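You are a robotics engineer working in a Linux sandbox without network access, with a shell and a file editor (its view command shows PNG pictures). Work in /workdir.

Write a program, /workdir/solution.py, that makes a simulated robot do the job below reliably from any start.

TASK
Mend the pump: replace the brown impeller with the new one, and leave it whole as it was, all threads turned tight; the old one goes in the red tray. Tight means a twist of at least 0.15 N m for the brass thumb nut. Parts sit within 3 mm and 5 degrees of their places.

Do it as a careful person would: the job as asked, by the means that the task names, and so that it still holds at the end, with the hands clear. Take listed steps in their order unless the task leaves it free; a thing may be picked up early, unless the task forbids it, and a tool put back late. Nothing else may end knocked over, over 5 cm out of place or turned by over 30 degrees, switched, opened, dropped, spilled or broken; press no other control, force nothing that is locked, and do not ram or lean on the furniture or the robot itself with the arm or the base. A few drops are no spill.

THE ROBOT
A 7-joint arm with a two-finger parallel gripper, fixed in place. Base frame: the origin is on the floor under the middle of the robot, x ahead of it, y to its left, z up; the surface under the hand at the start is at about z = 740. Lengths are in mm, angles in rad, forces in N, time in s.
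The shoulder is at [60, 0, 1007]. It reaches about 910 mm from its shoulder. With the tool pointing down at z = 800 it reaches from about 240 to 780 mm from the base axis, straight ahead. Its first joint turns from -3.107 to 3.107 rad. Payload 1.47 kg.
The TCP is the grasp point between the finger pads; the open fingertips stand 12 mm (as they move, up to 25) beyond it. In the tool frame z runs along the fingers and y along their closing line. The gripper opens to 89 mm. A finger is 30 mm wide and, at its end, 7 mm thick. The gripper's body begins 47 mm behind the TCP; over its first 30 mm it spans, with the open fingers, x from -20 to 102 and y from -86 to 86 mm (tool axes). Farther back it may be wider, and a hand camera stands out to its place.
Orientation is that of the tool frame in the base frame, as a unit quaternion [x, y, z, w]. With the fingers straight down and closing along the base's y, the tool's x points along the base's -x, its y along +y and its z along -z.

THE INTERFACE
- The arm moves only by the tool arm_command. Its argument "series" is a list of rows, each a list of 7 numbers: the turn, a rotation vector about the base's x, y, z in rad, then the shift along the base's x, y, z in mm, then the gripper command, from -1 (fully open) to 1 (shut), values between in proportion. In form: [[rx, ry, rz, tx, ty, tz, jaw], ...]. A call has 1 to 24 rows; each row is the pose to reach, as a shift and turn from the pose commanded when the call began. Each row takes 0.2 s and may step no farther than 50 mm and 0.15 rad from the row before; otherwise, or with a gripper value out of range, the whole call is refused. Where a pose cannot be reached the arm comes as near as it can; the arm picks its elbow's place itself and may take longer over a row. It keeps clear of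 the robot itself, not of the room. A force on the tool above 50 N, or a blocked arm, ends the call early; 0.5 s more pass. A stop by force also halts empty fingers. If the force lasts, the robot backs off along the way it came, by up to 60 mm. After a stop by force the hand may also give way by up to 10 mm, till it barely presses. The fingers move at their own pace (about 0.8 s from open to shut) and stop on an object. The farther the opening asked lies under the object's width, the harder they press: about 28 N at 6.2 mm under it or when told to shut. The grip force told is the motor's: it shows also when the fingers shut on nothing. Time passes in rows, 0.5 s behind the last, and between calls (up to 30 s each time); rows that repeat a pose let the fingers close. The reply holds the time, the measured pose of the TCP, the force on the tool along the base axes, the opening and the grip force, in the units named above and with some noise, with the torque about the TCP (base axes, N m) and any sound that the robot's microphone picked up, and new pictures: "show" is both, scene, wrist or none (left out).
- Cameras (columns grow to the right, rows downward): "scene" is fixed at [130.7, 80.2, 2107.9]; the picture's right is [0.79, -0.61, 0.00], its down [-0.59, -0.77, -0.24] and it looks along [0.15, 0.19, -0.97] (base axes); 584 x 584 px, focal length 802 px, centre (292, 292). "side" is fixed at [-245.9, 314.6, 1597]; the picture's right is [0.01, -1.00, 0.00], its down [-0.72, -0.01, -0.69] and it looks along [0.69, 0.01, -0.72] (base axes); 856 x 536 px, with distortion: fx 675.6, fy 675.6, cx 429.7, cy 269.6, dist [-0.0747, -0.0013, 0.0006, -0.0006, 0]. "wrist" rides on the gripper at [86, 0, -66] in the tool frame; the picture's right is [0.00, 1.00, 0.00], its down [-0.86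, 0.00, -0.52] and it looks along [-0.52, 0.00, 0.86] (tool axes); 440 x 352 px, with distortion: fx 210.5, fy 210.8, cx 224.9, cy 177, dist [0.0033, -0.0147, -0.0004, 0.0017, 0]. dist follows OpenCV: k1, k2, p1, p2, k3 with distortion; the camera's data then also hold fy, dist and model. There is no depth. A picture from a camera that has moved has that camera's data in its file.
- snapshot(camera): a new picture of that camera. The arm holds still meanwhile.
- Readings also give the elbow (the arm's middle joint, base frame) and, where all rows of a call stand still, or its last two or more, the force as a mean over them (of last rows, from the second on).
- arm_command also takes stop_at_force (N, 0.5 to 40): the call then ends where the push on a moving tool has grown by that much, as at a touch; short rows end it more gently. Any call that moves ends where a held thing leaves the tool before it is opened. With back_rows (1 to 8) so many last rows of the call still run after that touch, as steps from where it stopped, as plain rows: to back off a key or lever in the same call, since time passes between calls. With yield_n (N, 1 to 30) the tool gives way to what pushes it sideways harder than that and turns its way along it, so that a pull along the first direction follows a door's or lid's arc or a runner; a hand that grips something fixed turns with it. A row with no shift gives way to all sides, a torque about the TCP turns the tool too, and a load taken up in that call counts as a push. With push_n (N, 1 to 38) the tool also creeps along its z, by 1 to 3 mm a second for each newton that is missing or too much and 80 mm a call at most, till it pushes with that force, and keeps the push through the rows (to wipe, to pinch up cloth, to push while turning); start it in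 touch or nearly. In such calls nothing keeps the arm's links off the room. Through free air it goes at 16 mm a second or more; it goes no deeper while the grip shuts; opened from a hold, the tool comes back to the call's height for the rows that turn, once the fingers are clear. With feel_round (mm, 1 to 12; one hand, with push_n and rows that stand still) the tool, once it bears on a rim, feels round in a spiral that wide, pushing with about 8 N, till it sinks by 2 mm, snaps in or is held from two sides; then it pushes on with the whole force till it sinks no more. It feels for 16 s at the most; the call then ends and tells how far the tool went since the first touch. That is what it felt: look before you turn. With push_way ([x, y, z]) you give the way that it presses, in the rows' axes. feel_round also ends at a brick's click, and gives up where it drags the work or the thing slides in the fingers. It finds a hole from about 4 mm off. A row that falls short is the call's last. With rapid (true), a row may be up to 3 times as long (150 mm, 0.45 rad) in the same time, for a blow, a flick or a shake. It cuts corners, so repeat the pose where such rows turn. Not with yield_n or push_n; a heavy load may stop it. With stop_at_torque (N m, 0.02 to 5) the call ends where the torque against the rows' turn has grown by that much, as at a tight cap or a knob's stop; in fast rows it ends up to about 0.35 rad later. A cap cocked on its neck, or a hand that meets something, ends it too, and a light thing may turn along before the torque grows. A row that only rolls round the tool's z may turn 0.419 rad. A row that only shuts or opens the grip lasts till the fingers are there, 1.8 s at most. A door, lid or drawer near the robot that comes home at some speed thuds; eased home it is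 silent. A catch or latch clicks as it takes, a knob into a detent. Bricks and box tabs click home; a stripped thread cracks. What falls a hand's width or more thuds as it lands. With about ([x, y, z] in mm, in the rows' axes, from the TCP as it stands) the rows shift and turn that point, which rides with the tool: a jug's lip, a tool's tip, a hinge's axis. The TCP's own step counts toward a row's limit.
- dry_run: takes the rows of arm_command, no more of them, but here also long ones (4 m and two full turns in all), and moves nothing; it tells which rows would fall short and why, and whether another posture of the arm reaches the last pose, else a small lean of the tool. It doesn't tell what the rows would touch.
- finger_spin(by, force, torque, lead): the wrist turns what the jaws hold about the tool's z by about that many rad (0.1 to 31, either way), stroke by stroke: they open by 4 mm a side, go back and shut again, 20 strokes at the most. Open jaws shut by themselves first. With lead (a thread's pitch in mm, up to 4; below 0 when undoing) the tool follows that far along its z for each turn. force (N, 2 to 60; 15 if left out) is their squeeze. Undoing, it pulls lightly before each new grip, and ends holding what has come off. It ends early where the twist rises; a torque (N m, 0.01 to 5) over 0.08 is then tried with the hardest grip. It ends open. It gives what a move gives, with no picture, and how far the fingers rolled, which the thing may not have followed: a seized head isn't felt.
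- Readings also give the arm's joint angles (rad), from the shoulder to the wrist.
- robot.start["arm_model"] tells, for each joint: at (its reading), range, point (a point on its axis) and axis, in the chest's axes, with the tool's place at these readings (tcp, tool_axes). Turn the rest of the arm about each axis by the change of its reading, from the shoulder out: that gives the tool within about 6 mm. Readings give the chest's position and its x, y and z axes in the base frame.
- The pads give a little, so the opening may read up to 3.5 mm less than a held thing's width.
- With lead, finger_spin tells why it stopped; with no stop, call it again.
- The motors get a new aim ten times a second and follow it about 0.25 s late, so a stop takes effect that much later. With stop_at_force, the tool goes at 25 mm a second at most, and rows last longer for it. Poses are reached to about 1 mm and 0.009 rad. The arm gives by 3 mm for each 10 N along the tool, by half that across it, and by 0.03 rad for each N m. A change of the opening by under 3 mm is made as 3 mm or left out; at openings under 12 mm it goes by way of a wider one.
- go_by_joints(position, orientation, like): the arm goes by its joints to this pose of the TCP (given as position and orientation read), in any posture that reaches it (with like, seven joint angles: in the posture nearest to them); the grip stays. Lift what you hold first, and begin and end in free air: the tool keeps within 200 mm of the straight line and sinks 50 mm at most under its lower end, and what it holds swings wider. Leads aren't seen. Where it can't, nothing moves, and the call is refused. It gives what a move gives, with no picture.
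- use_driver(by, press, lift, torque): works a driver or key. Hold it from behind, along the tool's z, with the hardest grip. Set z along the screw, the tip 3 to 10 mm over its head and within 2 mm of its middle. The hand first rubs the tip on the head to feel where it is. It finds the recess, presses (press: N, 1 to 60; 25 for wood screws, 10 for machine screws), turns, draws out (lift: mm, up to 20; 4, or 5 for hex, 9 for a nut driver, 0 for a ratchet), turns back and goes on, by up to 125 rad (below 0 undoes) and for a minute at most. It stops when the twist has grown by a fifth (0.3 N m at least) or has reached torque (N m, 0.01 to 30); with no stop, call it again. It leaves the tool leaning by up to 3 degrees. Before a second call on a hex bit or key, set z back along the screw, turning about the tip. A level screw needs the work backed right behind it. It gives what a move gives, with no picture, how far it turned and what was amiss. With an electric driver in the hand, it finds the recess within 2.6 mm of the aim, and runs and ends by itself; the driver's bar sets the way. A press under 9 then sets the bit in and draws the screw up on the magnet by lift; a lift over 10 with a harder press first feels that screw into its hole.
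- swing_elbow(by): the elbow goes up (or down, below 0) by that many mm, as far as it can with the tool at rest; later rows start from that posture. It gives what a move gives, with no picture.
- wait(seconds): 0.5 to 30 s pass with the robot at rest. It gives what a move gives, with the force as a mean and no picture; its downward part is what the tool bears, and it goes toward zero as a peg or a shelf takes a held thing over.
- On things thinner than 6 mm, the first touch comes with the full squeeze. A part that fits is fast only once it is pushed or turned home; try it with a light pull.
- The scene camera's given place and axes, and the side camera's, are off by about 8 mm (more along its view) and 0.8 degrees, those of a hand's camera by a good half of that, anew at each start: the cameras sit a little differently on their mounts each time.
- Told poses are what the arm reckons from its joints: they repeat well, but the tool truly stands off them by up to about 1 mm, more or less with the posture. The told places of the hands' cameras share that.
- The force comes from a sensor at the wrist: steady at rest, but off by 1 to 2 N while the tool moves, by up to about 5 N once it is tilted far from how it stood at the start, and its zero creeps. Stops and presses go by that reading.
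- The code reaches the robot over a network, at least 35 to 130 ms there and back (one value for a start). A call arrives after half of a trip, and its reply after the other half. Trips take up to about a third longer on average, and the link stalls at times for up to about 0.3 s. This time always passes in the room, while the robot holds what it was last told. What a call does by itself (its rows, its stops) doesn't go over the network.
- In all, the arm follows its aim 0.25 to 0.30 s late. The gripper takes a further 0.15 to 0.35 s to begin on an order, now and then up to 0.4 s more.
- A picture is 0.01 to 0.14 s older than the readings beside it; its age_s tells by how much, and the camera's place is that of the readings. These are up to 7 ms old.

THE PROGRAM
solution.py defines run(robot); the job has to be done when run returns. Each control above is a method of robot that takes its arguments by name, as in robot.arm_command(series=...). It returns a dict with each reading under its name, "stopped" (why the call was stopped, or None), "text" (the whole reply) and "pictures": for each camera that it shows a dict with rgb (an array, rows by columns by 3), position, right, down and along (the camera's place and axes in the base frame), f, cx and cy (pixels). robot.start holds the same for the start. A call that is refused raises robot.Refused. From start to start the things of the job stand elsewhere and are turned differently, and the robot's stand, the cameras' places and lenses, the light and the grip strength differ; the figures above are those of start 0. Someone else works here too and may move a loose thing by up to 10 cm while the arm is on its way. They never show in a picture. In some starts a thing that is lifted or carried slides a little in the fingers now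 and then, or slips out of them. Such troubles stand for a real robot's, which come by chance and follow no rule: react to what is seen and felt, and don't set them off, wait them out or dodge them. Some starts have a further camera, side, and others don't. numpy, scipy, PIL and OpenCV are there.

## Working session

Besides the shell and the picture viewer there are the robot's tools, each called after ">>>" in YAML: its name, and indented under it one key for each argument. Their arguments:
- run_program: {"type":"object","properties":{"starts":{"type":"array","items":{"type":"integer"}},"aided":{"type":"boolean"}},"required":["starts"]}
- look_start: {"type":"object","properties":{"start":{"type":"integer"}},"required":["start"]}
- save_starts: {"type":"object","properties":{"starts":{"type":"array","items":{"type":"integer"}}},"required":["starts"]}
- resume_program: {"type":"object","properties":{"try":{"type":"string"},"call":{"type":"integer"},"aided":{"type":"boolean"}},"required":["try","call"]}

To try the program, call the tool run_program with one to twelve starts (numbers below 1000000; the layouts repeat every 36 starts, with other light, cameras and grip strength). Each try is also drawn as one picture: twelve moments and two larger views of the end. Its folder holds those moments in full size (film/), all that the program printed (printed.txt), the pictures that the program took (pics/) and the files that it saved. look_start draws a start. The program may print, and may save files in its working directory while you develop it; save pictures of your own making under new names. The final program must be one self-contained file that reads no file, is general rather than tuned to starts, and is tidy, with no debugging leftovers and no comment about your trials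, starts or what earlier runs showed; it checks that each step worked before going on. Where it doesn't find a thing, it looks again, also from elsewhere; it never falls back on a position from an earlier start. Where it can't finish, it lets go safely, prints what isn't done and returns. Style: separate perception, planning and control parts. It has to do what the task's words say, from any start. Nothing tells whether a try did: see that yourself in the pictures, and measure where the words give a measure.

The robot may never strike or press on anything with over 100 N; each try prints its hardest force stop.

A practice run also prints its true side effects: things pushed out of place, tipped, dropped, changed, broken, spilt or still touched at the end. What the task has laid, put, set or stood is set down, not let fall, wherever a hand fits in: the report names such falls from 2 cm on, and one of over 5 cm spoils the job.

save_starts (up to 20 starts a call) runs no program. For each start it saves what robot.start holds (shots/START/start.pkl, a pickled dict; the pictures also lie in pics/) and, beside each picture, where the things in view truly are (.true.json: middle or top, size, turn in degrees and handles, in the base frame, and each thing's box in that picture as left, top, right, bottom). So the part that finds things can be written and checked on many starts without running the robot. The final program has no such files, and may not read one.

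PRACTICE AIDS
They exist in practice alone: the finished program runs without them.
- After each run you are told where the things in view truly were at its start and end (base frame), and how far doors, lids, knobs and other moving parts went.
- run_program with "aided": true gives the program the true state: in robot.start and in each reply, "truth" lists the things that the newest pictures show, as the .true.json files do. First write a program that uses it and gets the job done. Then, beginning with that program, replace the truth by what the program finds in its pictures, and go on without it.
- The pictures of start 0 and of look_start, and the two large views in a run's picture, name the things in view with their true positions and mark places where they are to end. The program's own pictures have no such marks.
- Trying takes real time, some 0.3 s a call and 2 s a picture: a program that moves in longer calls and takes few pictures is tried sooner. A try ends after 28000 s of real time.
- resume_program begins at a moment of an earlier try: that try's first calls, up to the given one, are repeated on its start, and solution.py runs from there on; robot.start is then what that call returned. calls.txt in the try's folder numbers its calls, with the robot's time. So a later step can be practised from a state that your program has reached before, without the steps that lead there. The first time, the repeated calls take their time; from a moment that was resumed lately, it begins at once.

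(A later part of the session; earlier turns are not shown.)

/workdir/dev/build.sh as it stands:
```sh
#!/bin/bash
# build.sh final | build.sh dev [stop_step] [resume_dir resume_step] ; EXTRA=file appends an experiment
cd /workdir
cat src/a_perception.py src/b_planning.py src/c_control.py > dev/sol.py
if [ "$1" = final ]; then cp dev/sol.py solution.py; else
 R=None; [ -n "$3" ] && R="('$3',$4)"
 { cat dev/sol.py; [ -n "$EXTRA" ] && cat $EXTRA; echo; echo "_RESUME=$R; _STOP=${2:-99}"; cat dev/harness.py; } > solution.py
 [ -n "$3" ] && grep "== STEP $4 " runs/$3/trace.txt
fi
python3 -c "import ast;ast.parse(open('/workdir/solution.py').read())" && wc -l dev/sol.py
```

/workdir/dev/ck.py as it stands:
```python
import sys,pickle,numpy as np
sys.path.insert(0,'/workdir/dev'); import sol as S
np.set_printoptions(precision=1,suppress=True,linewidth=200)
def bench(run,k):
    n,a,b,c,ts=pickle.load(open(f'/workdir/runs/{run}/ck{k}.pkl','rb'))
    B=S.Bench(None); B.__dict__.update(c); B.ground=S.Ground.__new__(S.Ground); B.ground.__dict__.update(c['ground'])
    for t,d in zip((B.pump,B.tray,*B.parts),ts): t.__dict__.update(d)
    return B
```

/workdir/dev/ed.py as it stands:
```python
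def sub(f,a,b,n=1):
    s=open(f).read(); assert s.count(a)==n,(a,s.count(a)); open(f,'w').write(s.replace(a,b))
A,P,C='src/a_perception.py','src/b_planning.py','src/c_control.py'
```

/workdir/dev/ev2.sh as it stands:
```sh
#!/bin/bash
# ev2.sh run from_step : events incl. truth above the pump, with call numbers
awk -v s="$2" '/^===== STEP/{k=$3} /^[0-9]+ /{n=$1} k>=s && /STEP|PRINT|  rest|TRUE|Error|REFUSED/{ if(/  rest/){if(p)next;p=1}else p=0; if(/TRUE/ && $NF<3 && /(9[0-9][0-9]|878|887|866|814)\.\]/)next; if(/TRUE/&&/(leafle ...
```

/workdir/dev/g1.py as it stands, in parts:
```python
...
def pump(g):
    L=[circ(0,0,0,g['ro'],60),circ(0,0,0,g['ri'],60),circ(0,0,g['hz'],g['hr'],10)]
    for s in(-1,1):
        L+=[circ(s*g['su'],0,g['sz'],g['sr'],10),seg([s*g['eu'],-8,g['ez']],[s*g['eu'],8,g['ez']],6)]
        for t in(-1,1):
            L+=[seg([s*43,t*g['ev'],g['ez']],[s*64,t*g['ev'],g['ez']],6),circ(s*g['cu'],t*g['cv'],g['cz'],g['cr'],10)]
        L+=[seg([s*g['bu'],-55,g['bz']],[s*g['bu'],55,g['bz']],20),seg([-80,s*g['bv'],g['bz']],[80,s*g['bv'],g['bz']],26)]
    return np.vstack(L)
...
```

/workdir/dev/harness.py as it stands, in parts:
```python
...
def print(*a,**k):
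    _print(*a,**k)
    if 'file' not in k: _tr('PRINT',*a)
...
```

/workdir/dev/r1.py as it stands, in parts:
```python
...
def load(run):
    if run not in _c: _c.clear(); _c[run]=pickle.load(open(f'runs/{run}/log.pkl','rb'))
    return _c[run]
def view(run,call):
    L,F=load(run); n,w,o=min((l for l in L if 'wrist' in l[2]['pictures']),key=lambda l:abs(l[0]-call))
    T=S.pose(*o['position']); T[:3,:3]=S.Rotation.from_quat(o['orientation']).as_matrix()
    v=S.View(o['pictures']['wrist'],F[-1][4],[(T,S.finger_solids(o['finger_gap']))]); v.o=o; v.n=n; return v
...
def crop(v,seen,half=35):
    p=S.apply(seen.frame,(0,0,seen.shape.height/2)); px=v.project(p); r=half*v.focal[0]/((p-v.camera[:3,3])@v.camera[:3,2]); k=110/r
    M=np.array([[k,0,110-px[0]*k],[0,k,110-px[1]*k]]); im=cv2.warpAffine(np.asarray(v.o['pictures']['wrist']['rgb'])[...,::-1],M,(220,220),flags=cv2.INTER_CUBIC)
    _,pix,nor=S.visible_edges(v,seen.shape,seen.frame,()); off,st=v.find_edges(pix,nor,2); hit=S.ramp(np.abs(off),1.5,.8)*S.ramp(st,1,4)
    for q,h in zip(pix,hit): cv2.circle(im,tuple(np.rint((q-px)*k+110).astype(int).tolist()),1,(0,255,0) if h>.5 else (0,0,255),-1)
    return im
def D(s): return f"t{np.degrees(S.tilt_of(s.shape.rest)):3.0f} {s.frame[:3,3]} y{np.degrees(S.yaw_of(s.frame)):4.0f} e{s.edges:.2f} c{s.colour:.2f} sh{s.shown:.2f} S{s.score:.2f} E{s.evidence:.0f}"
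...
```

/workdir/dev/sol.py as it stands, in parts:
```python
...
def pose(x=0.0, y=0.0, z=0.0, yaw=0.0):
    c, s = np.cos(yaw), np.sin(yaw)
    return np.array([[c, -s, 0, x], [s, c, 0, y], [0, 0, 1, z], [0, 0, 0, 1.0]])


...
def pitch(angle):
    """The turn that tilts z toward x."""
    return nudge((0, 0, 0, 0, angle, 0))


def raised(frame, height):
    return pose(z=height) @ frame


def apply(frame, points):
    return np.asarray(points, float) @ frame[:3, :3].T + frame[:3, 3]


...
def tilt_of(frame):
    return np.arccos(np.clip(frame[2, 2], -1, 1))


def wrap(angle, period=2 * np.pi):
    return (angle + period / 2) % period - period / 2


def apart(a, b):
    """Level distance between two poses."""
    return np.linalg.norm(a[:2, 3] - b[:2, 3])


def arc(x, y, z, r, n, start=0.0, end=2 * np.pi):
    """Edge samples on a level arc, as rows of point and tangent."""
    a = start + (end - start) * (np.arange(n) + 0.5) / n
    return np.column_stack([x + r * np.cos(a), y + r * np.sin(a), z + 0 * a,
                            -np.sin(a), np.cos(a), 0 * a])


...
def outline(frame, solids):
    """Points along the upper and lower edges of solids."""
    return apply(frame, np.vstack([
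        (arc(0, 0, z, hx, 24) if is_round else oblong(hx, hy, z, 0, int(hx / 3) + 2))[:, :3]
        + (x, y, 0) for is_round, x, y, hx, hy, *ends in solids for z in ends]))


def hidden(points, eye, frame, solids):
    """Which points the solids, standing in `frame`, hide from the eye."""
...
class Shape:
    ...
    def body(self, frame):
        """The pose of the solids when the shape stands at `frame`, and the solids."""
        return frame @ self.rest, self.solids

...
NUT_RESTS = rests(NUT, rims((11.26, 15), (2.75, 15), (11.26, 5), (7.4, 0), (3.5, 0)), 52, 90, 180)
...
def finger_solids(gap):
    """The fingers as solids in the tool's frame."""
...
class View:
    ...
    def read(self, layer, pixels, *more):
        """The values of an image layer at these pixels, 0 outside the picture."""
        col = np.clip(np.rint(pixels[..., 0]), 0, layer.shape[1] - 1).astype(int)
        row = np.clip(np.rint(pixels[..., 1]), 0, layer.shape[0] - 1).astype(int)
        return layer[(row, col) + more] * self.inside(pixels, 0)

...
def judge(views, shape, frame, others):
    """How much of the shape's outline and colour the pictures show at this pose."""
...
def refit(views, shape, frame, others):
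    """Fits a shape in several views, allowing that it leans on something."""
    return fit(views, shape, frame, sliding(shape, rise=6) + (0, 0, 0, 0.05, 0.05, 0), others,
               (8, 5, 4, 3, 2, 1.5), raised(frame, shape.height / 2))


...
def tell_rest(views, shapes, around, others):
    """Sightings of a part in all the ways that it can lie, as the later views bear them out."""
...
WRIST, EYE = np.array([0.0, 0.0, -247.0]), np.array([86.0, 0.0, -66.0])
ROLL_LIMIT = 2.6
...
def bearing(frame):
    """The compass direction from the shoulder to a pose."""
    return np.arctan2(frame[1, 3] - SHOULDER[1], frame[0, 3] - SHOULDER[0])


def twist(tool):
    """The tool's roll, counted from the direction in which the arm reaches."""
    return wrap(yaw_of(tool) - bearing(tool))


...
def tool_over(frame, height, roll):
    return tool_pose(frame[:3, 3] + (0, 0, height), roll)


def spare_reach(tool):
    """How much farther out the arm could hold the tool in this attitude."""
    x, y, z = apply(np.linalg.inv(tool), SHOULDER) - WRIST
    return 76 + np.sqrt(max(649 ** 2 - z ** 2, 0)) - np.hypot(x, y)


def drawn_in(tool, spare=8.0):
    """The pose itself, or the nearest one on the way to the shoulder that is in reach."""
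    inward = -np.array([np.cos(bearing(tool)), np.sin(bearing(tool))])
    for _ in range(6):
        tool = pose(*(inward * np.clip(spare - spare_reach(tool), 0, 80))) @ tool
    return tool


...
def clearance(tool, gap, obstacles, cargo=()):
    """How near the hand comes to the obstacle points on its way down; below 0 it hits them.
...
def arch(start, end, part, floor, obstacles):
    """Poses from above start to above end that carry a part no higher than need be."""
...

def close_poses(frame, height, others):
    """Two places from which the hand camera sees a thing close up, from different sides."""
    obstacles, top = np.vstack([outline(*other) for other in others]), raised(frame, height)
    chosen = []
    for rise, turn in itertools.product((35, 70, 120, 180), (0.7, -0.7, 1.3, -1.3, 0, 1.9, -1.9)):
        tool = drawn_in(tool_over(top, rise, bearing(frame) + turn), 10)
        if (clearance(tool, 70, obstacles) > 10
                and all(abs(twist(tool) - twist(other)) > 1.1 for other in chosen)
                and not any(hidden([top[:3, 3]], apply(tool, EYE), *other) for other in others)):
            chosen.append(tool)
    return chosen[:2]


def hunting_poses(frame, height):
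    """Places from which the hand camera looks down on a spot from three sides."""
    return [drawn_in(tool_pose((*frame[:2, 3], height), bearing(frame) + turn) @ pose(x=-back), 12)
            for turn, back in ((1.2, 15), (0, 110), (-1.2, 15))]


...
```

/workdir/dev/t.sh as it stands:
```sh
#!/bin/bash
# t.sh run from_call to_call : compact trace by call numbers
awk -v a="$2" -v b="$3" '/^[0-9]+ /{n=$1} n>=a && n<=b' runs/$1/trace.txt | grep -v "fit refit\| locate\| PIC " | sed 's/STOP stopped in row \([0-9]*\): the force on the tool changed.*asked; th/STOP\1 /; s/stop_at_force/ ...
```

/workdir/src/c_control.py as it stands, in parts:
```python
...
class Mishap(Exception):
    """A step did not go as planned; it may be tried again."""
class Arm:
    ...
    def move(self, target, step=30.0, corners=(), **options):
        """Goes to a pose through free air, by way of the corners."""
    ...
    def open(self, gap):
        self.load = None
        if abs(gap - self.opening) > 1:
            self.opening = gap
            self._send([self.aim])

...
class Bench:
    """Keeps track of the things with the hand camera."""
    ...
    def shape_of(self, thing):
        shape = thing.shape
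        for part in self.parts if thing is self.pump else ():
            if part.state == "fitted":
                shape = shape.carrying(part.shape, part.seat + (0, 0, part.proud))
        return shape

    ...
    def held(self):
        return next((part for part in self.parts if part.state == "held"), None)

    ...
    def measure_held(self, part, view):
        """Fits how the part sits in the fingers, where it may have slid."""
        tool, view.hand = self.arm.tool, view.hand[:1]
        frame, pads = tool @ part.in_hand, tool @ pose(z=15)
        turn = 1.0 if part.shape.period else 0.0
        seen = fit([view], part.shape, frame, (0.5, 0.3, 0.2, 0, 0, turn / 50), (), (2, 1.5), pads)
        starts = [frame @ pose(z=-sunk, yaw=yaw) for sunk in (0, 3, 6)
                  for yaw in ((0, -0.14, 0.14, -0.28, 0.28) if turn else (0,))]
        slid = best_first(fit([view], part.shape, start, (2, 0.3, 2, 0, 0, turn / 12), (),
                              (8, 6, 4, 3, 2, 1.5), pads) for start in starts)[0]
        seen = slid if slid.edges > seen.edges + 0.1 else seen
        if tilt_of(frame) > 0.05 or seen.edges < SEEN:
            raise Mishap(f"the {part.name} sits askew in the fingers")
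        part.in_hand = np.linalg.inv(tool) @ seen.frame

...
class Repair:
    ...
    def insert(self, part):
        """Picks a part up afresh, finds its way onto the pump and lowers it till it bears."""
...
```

View /workdir/dev/v/a.png

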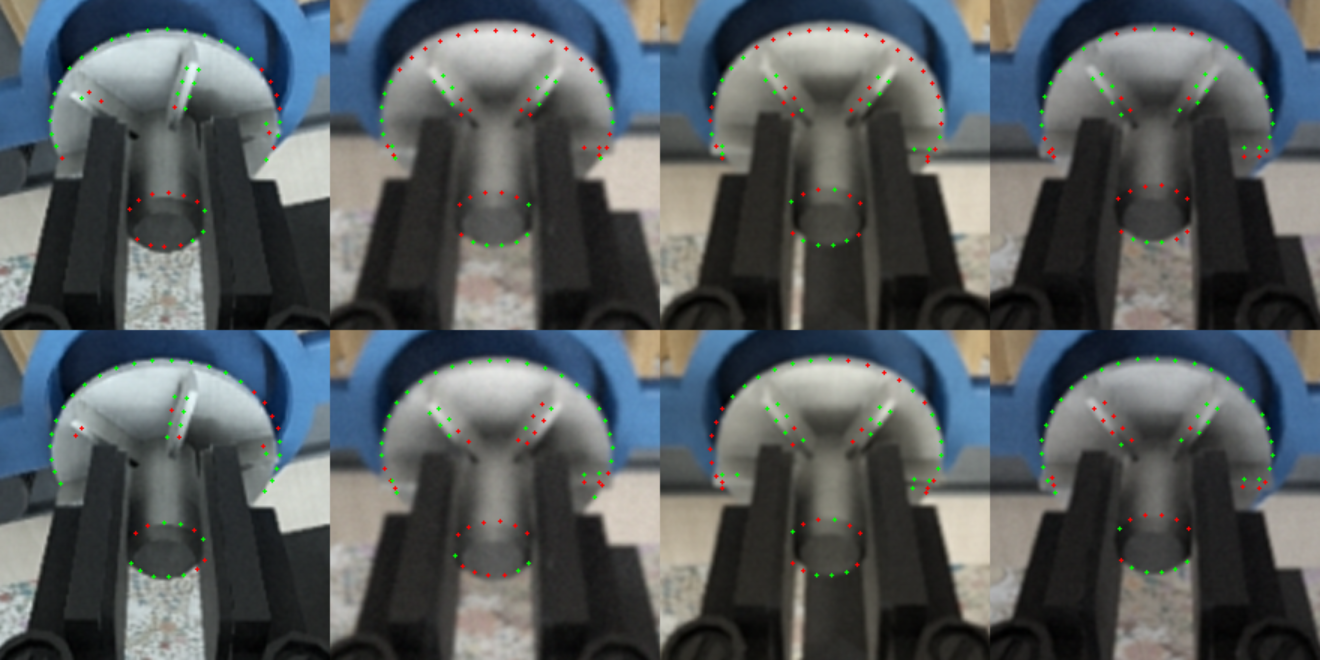

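```bash
cd /workdir; python3 - <<'E'
exec(open('dev/ed.py').read())
sub(C,'''        turn = 1.0 if part.shape.period else 0.0
''','''        turn = part.shape.period / np.pi
''')
sub(C,'''if turn else (0,))]''','''if part is self.cover else (0,))]''')
E
dev/build.sh dev; python3 dev/mh.py 035_start10{2,3,4,5,9} 036_start{107,102,104,5,28,25}; for s in 102 28 5 107; do echo == $s; dev/ev2.sh 036_start$s 2 | cut -c1-420 | grep -i "slip\|where it\|rest"; done
```

```text
1842 dev/sol.py
5_start102 eller turn1 err-0.9 [ 0.7 -0.2 -1.1] e0.59|cover turn-5 err0.2 [-0.3 -1. -0.8] e0.74
5_start103 eller turn-0 err-0.2 [ 0.9 0.7 -0.2] e0.62|cover turn5 err0.0 [ 0.2 0.4 -0.1] e0.79
5_start104 eller turn-0 err0.6 [0.6 0.8 1.2] e0.53|cover turn0 err-0.2 [-0.9 0.5 0.6] e0.80
5_start105 eller turn-1 err0.5 [ 1.  0.9 -0.3] e0.69|cover turn-0 err-0.4 [ 0.3 0.5 -0.9] e0.81
5_start109 eller turn0 err0.0 [0.1 1.1 0.1] e0.58|cover turn0 err-0.6 [-0.2 0.4 -0.6] e0.85
6_start107 eller turn1 err-0.9 [1.6 0.8 0.6] e0.57|cover turn10 err0.1 [-0.1 0.1 -1.3] e0.73|cover turn-0 err-0.3 [ 0.2 -0.8 -0.9] e0.76
6_start102 eller turn0 err-0.3 [ 0.7 0. -0.7] e0.63|cover turn-4 err-0.5 [-0.6 -1.1 -1.4] e0.82
6_start104 eller turn-0 err0.1 [1. 0.9 0.8] e0.62|cover turn0 err0.2 [-0.7 0.1 0.9] e0.82
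6_start5 eller turn-0 err0.3 [0.5 0.9 0. ] e0.70|cover turn-3 err0.3 [-0.7 0.2 -0.3] e0.81
6_start28 eller turn0 err0.3 [ 1.2 0.7 -0.7] e0.61|cover turn-0 err0.8 [ 0.3 -0.2 -0.3] e0.79
6_start25 eller turn1 err-1.3 [ 0.8 0.1 -2.2] e0.61|cover turn0 err-0.4 [ 0.6 0.1 -0. ] e0.84
== 102
STEP 3 take off the first nut  | TRUE black strainer [428 441 762] 35.0 0 |86: the part slipped out of the fingers. | TRUE nut [484 473 753] 101.0 0 |103: rest t0 [483.9 471.2 745.6] yaw=-45.3 tilt=1.1 S=0.9 E=36 | TRUE nut [484 472 794] 101.0 0
== 28
STEP 9 screw on the second nut  |204: the part slipped out of the fingers. |224: rest t0 [132.4 600.4 746.1] yaw=34.7 tilt=0.4 S=0.9 E=37 | TRUE nut [210 577 898] 98.0 0 | TRUE nut [211 576 884] 96.0 0
== 5
STEP 9 screw on the second nut  |202: the part slipped out of the fingers. | TRUE nut [254 554 753] -156.0 0 |222: rest t0 [253.8 553.9 745.6] yaw=23.1 tilt=1.2 S=0.9 E=33 | TRUE nut [515 212 795] 15.0 1 | TRUE nut [516 212 747] 14.0 0 | TRUE nut [415 329 753] 134.0 0 |260: rest t0 [515.4 212.0 739.8] yaw=-165.5 tilt=0.3 S=0.9 E=41 | TRUE nut [281 503 898] 14.0 0 | TRUE nut [282 503 884] 13.0 0
== 107
STEP 8 put on the cover  |209: the cover does not go down. |236: rest t0 [234.1 651.9 739.0] yaw=21.3 tilt=0.3 S=0.8 E=83
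STEP 9 screw on the second nut  | TRUE nut [408 644 753] -144.0 0 |262: NW |282: rest t0 [408.4 643.3 745.5] yaw=35.2 tilt=0.7 S=0.9 E=34 | TRUE nut [392 537 899] -159.0 2 | TRUE nut [392 538 884] -159.0 0 | TRUE nut [281 511 753] -51.0 0
```

```bash
cd /workdir; cat dev/q1.py; cat dev/x_top.py; dev/t.sh 034_start9 436 470 | cut -c1-130 | grep "rest\|TRUE\|PRINT"; grep " PIC " runs/034_start9/trace.txt | awk '$1>436 && $1<470' | cut -c1-60
```

```text
import sys; sys.path.insert(0,'/workdir/dev')
from r1 import *
from ck import bench
for run in ('033_start9','033_start30','033_start5','033_start3'):
    B=bench(run,3); L,F=load(run); n0=pickle.load(open(f'runs/{run}/ck3.pkl','rb'))[0]
    calls=[l[0] for l in L if l[0]>n0][:6]; V=[view(run,c) for c in calls]; p=B.new
    others=B.others(p); found=[s for h in B.haunts(p,p.frame,200) for s in S.locate(V[:3],*h,others,True)]
    print(run,truth(V[4],'new')['centre']); [print('  hunt',D(s)) for s in S.best_first(found)[:3]]
    ok=B.possible(p,found)
    if ok:
        f=B.possible(p,S.tell_rest(V[3:],p.rests,ok[0].frame,others)); print('  ->',D(ok[0]),'\n  tell',D(max(f,key=lambda s:s.evidence)) if f else None)
_rng=np.random.default_rng(int(__import__('time').time()*1000)%100000)
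_ins=Repair.insert; _cnt={}
def _insert(self, part):
    arm,b=self.arm,self.bench; k=_cnt.get(id(part),0)
    if part is not b.cover and k<2 and part.state!='held':
        self.pick_up(part); way=(part.frame-b.seat_of(part))[:2,3]; b.sight(b.pump)
        _cnt[id(part)]=k+1
        d=0 if _rng.random()<.3 else _rng.uniform(3,55)
        if np.linalg.norm(way)<100: way=np.array([1.,-1])
        t=pose(*(way/np.linalg.norm(way)*d))@self.seating_pose(part,part.entry+10)
        b.travel(lifted(t,b.travel_height()-(0 if d else _rng.uniform(0,20))))
        arm.open(part.open_gap); raise Mishap(f'DROP {d:.0f}')
    _ins(self,part)
Repair.insert=_insert
 TRUE brass thumb nut [248. 529. 769.] -114.0 180
 TRUE brass thumb nut [246. 609. 878.] -45.0 0
 rest t0 [247.8 526.2 757.3] yaw=-44.2 tilt=16.7 e=0.8 c=0.6 sh=0.6 S=0.6 E=7
 rest t52 [247.9 529.6 757.8] yaw=32.6 tilt=0.2 e=0.7 c=0.5 sh=0.6 S=0.5 E=-3
PRINT While trying to U2: the fingers met something on their way to the thumb nut.
439 looks.look.picture PIC 111
441 looks.look.picture PIC 112
443 looks.look.picture PIC 113
445 overhead.look.picture PIC 114
447 looks.look.picture PIC 115
449 looks.look.picture PIC 116
461 looks.look.picture PIC 117
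463 looks.look.picture PIC 118
465 looks.look.picture PIC 119
467 overhead.look.picture PIC 120
469 looks.look.picture PIC 121
```

```bash
cd /workdir; cat > dev/q2.py <<'E'
# q2.py run part call(of the last close view) ... : tell_rest on the logged views, with crops
import sys; sys.path.insert(0,'/workdir/dev')
from r1 import *
from ck import bench
rows=[]
for a in sys.argv[1:]:
    run,call=a.split(':'); call=int(call); L,F=load(run)
    calls=[l[0] for l in L if l[0]<=call][-3:]; V=[view(run,c) for c in calls]
    B=bench(run,3); B.pump.frame=[f for i,n,s,f,m in F if len(s['solids'])>=10 and L[i][0]<=call][-1]
    x=min((t for t in V[1].o['truth'] if 'nut' in t['name'] and 'centre' in t),key=lambda t:np.linalg.norm(np.array(t['centre'])-V[1].o['position']))
    others=[B.shape_of(B.pump).body(B.pump.frame)]; around=S.pose(*x['centre'][:2],x['centre'][2]-10)
    f=sorted(S.tell_rest(V,S.NUT_RESTS,around,others),key=lambda s:-s.evidence); print(a,x['centre'],x['tilt'],S.apply(np.linalg.inv(B.pump.frame),x['centre']))
    sh=S.NUT_RESTS[3]; t=S.judge(V[1:],sh,S.refit(V,sh,S.pose(*x['centre'][:2],x['centre'][2]-10.5),others).frame,others)
    best=[]
    for s in f:
        if s.shape not in [b.shape for b in best]: best.append(s)
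    for s in best[:3]+[t]: print('  ',D(s),f'tilt{np.degrees(S.tilt_of(s.frame)):.0f}')
    rows.append(np.hstack([crop(v,s,24) for s in (best[0],t) for v in V]))
cv2.imwrite('dev/v/a.png',np.vstack(rows))
E
grep " PIC " runs/034_start17/trace.txt | awk '$1>770 && $1<790' | cut -c1-60 | tr '\n' ';'; python3 dev/q2.py 034_start9:449 034_start9:471 034_start17:786
```

```text
776 looks.look.picture PIC 180;778 looks.look.picture PIC 181;780 looks.look.picture PIC 182;782 overhead.look.picture PIC 183;784 looks.look.picture PIC 184;786 looks.look.picture PIC 185;034_start9:449 [246.0, 609.0, 878.0] 0 [-56.   -1.8 132.2]
   t  0 [247.3 610.3 871.1] y  -0 e0.90 c0.54 sh0.79 S0.65 E9 tilt1
   t180 [248.7 609.6 868.5] y  -0 e0.83 c1.00 sh0.20 S0.40 E-5 tilt1
   t 90 [248.9 611.6 863.4] y  35 e0.49 c0.51 sh0.23 S0.23 E-14 tilt2
   t180 [247.2 610.2 875.9] y  -0 e0.60 c0.52 sh0.88 S0.43 E-17 tilt1
034_start9:471 [246.0, 609.0, 878.0] 0 [-56.   -1.8 132.2]
   t  0 [247.3 610.2 871.6] y  -0 e0.91 c0.57 sh0.79 S0.68 E11 tilt0
   t180 [248.9 609.5 868.9] y  -0 e0.58 c0.80 sh0.29 S0.49 E-3 tilt1
   t 52 [247.9 610.  865.7] y -10 e0.39 c0.40 sh0.38 S0.25 E-15 tilt1
   t180 [248.9 609.5 868.9] y  -0 e0.64 c0.80 sh0.24 S0.40 E-6 tilt1
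034_start17:786 [353.0, 575.0, 878.0] 0 [-55.6   1.4 132.3]
   t  0 [352.5 574.1 871.7] y   0 e0.90 c0.80 sh0.78 S0.79 E21 tilt0
   t 52 [354.8 573.5 869.2] y 150 e0.54 c0.72 sh0.66 S0.45 E-8 tilt1
   t180 [352.5 574.2 876.5] y  -0 e0.56 c0.77 sh0.87 S0.48 E-10 tilt0
   t180 [352.6 574.2 876.5] y  -0 e0.55 c0.77 sh0.86 S0.48 E-10 tilt0
```

View /workdir/dev/v/a.png

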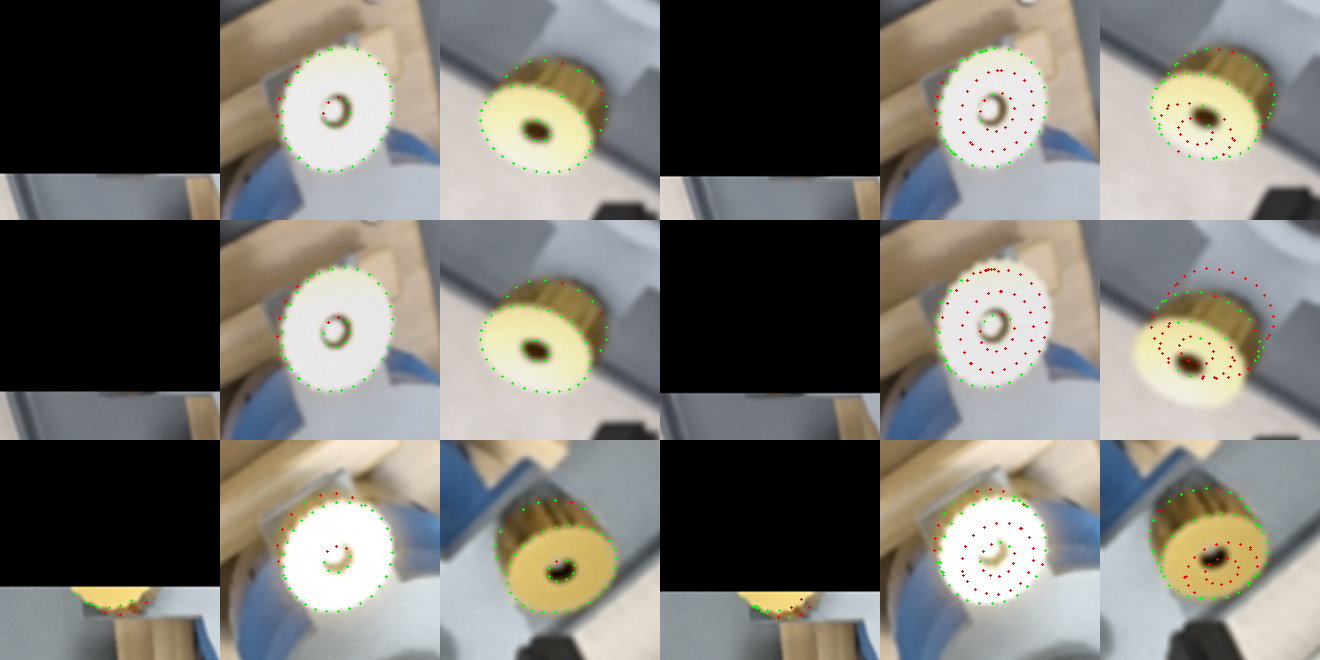

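```bash
cd /workdir; sed -i "s/key=lambda t:np.linalg.norm(np.array(t\['centre'\])-V\[1\].o\['position'\]))/key=lambda t:t['centre'][2])/" dev/q2.py; sed -i "s/    others=\[/    print([v.o['position'] for v in V]); others=[/" dev/q2.py; python3 dev/q2.py 034_start9:449 034_start9:471 034_start17:786
```

```text
[[207.1, 487.4, 936.6], [249.5, 530.1, 952.4], [249.1, 530.5, 953.0]]
034_start9:449 [248.0, 529.0, 769.0] 180 [  2.4 -56.7  23.3]
   t  0 [252.9 530.  759.5] y   1 e0.86 c0.62 sh0.52 S0.66 E7 tilt18
   t 52 [248.8 529.  757.4] y  84 e0.68 c0.60 sh0.62 S0.52 E-2 tilt1
   t180 [249.1 530.2 761.8] y   0 e0.65 c0.59 sh0.67 S0.49 E-7 tilt1
   t180 [249.  530.2 761.7] y   0 e0.65 c0.59 sh0.67 S0.49 E-7 tilt1
[[206.6, 488.0, 936.3], [249.3, 529.8, 952.6], [249.8, 529.8, 952.8]]
034_start9:471 [249.0, 529.0, 769.0] 180 [  3.1 -56.   23.3]
   t  0 [247.3 526.9 758.3] y  -1 e0.83 c0.61 sh0.60 S0.64 E6 tilt16
   t180 [248.  528.1 762.1] y  -1 e0.69 c0.58 sh0.70 S0.52 E-3 tilt15
   t 52 [248.6 529.4 759.1] y  68 e0.70 c0.52 sh0.65 S0.50 E-4 tilt1
   t180 [249.2 530.3 762.4] y   0 e0.67 c0.59 sh0.66 S0.50 E-5 tilt1
[[289.5, 473.2, 936.6], [333.1, 515.2, 952.0], [332.7, 515.3, 952.0]]
034_start17:786 [333.0, 515.0, 769.0] 180 [-27.1 -55.   23.3]
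   t  0 [336.4 514.  759.9] y   1 e0.89 c0.54 sh0.83 S0.65 E9 tilt18
   t180 [332.5 514.9 761.6] y   0 e0.70 c0.49 sh0.95 S0.49 E-9 tilt1
   t 52 [332.8 513.7 758.9] y  94 e0.66 c0.45 sh0.91 S0.44 E-13 tilt1
   t180 [332.5 514.9 761.5] y   0 e0.70 c0.49 sh0.95 S0.49 E-10 tilt1
```

View /workdir/dev/v/a.png

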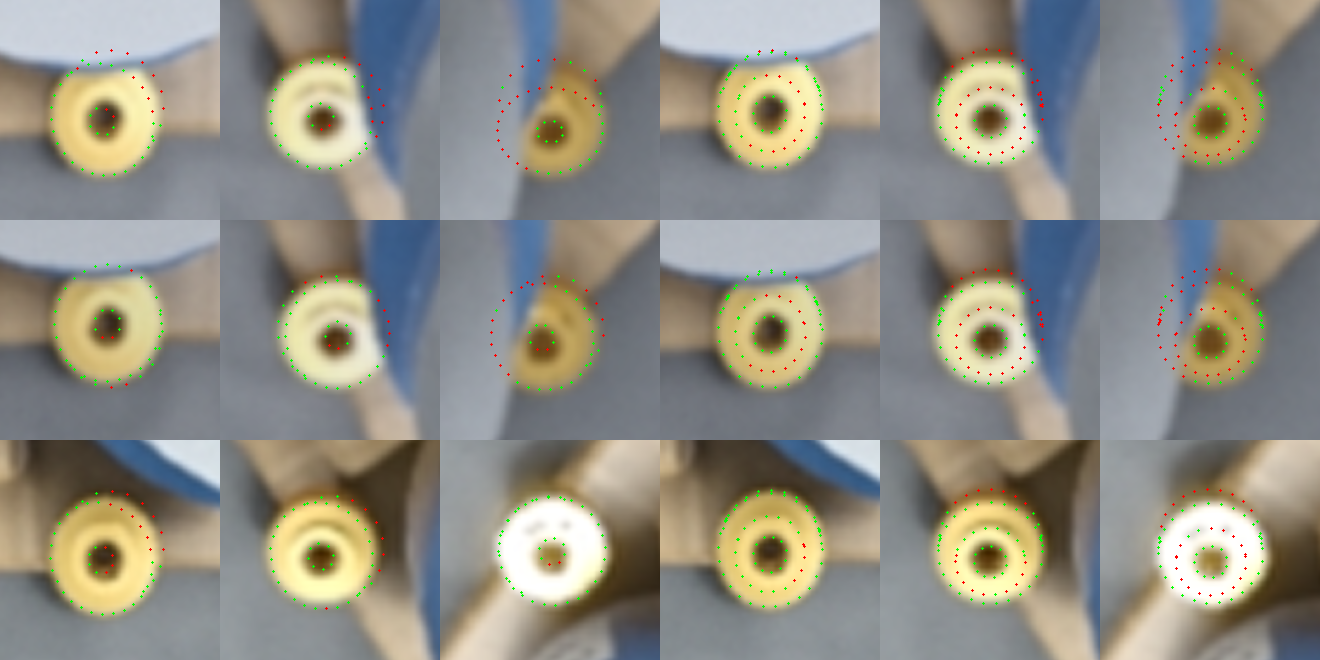

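```bash
cd /workdir; python3 - <<'E'
exec(open('dev/ed.py').read())
s=open(P).read()
a=s.index('def close_poses'); b=s.index('def hunting_poses')
s=s[:a]+'''def close_poses(frame, height, others):
    """Two places from which the hand camera sees a thing close up, from different sides."""
    obstacles, top = np.vstack([outline(*other) for other in others]), raised(frame, height)
    chosen, face = [], apply(top, arc(0, 0, 0, 8, 5)[:, :3])
    for rise, side, turn in itertools.product((35, 70, 120, 180), (0, 40, -40, 75, -75),
                                              (0.7, -0.7, 1.3, -1.3, 0, 1.9, -1.9, 2.4, -2.4)):
        tool = drawn_in(tool_over(top, rise, bearing(frame) + turn) @ pose(y=side), 10)
        if (all(abs(wrap(twist(tool) - twist(other))) > 1.1 for other in chosen)
                and abs(twist(tool)) < ROLL_LIMIT and clearance(tool, 70, obstacles) > 10
                and not any(hidden(face, apply(tool, EYE), *other).any()
                            for other in (*others, (tool, finger_solids(70))))):
            chosen.append(tool)
    return chosen[:2]


'''+s[b:]
open(P,'w').write(s)
E
dev/build.sh dev; cat > dev/cp.py <<'E'
import sys; sys.path.insert(0,'dev')
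from ck import *
for run in ('036_start106','036_start102'):
  B=bench(run,3); p=B.nuts[0]; p.state='loose'; P=B.pump.frame; inv=np.linalg.inv(P)
  for q in ((2,-57,13),(-27,-55,13),(75,0,13),(-75,20,13),(-98,0,3),(98,-10,3),(0,-72,3),(-20,57,13),(-20,75,3),(200,-80,3),(33,0,125)):
    p.frame=P@S.pose(*q); T=S.close_poses(p.frame,15,B.others(p))
    print(q,[(np.rint(S.apply(inv,t[:3,3])-q).astype(int).tolist(),round(np.degrees(S.twist(t)))) for t in T])
E
python3 dev/cp.py
```

```text
1844 dev/sol.py
(2, -57, 13) [([5, -75, 85], -112), ([5, -40, 135], 73)]
(-27, -55, 13) [([-28, -70, 85], -144), ([-31, -68, 85], 33)]
(75, 0, 13) [([45, 60, 135], 46), ([67, -34, 135], -33)]
(-75, 20, 13) [([30, 69, 135], 45), ([-72, 20, 135], 133)]
(-98, 0, 3) [([-18, 73, 50], 76), ([-74, 14, 50], -45)]
(98, -10, 3) [([47, 58, 50], 46), ([-11, -74, 50], -112)]
(0, -72, 3) [([47, -58, 50], -72), ([-30, -69, 50], -145)]
(-20, 57, 13) [([-6, 75, 85], 76), ([-44, 61, 85], -76)]
(-20, 75, 3) [([-6, 75, 50], 76), ([-70, 26, 50], -45)]
(200, -80, 3) [([0, 0, 50], 40), ([0, 0, 50], -109)]
(33, 0, 125) [([0, 0, 50], 40), ([0, 0, 50], -40)]
(2, -57, 13) [([-2, -75, 85], -111), ([2, -75, 85], 72)]
(-27, -55, 13) [([-35, -66, 85], -143), ([-38, -65, 85], 35)]
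(75, 0, 13) [([50, 36, 135], 45), ([65, -38, 135], -35)]
(-75, 20, 13) [([-34, -49, 135], 133), ([-36, -49, 135], -44)]
(-98, 0, 3) [([-15, -20, 85], 107), ([-43, -34, 85], -44)]
(98, -10, 3) [([74, 11, 50], 6), ([48, 58, 50], -133)]
(0, -72, 3) [([41, -63, 50], -72), ([-37, -65, 50], -143)]
(-20, 57, 13) [([18, -61, 195], 40), ([18, -61, 195], -40)]
(-20, 75, 3) [([22, -75, 195], 40), ([22, -75, 195], -40)]
(200, -80, 3) [([0, 0, 50], 74), ([0, 0, 50], -74)]
(33, 0, 125) [([0, 0, 50], 40), ([0, 0, 50], -40)]
```

```bash
cd /workdir; cat > dev/x_drop.py <<'E'
_rng=np.random.default_rng(int(__import__('time').time()*1000)%100000)
_trav=Bench.travel; _cnt={}
def _travel(self,target):
    arm,part=self.arm,self.held()
    if part is not None and part is not self.cover and not part.astray and apart(arm.aim,target)>60:
        k=_cnt.get(id(part),0)
        if k<(2 if part in self.nuts else 1) and _rng.random()<(.85 if part in self.nuts else .4):
            cs=arch(arm.aim,target,part,self.pump.frame[2,3]+30,self.obstacles())
            near=[i for i,c in enumerate(cs) if apart(c,self.pump.frame)<135 and i>0]
            if near:
                _cnt[id(part)]=k+1; i=_rng.choice(near); arm.move(cs[i],12,cs[:i],stop_at_force=12)
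                for lean in sorted(_rng.uniform(-.9,.6,6),key=lambda a:-abs(a)):
                    t=cs[i]@pitch(lean)
                    if clearance(t,part.open_gap,self.obstacles())>8 and spare_reach(t)>15: arm.move(t,12,stop_at_force=12); break
                arm.open(part.open_gap); raise Mishap(f'DROP {np.rint(apply(np.linalg.inv(self.pump.frame),arm.aim[:3,3]))} {lean:.1f}')
    _trav(self,target)
Bench.travel=_travel
E
EXTRA=dev/x_drop.py dev/build.sh dev
```

```text
1844 dev/sol.py
```

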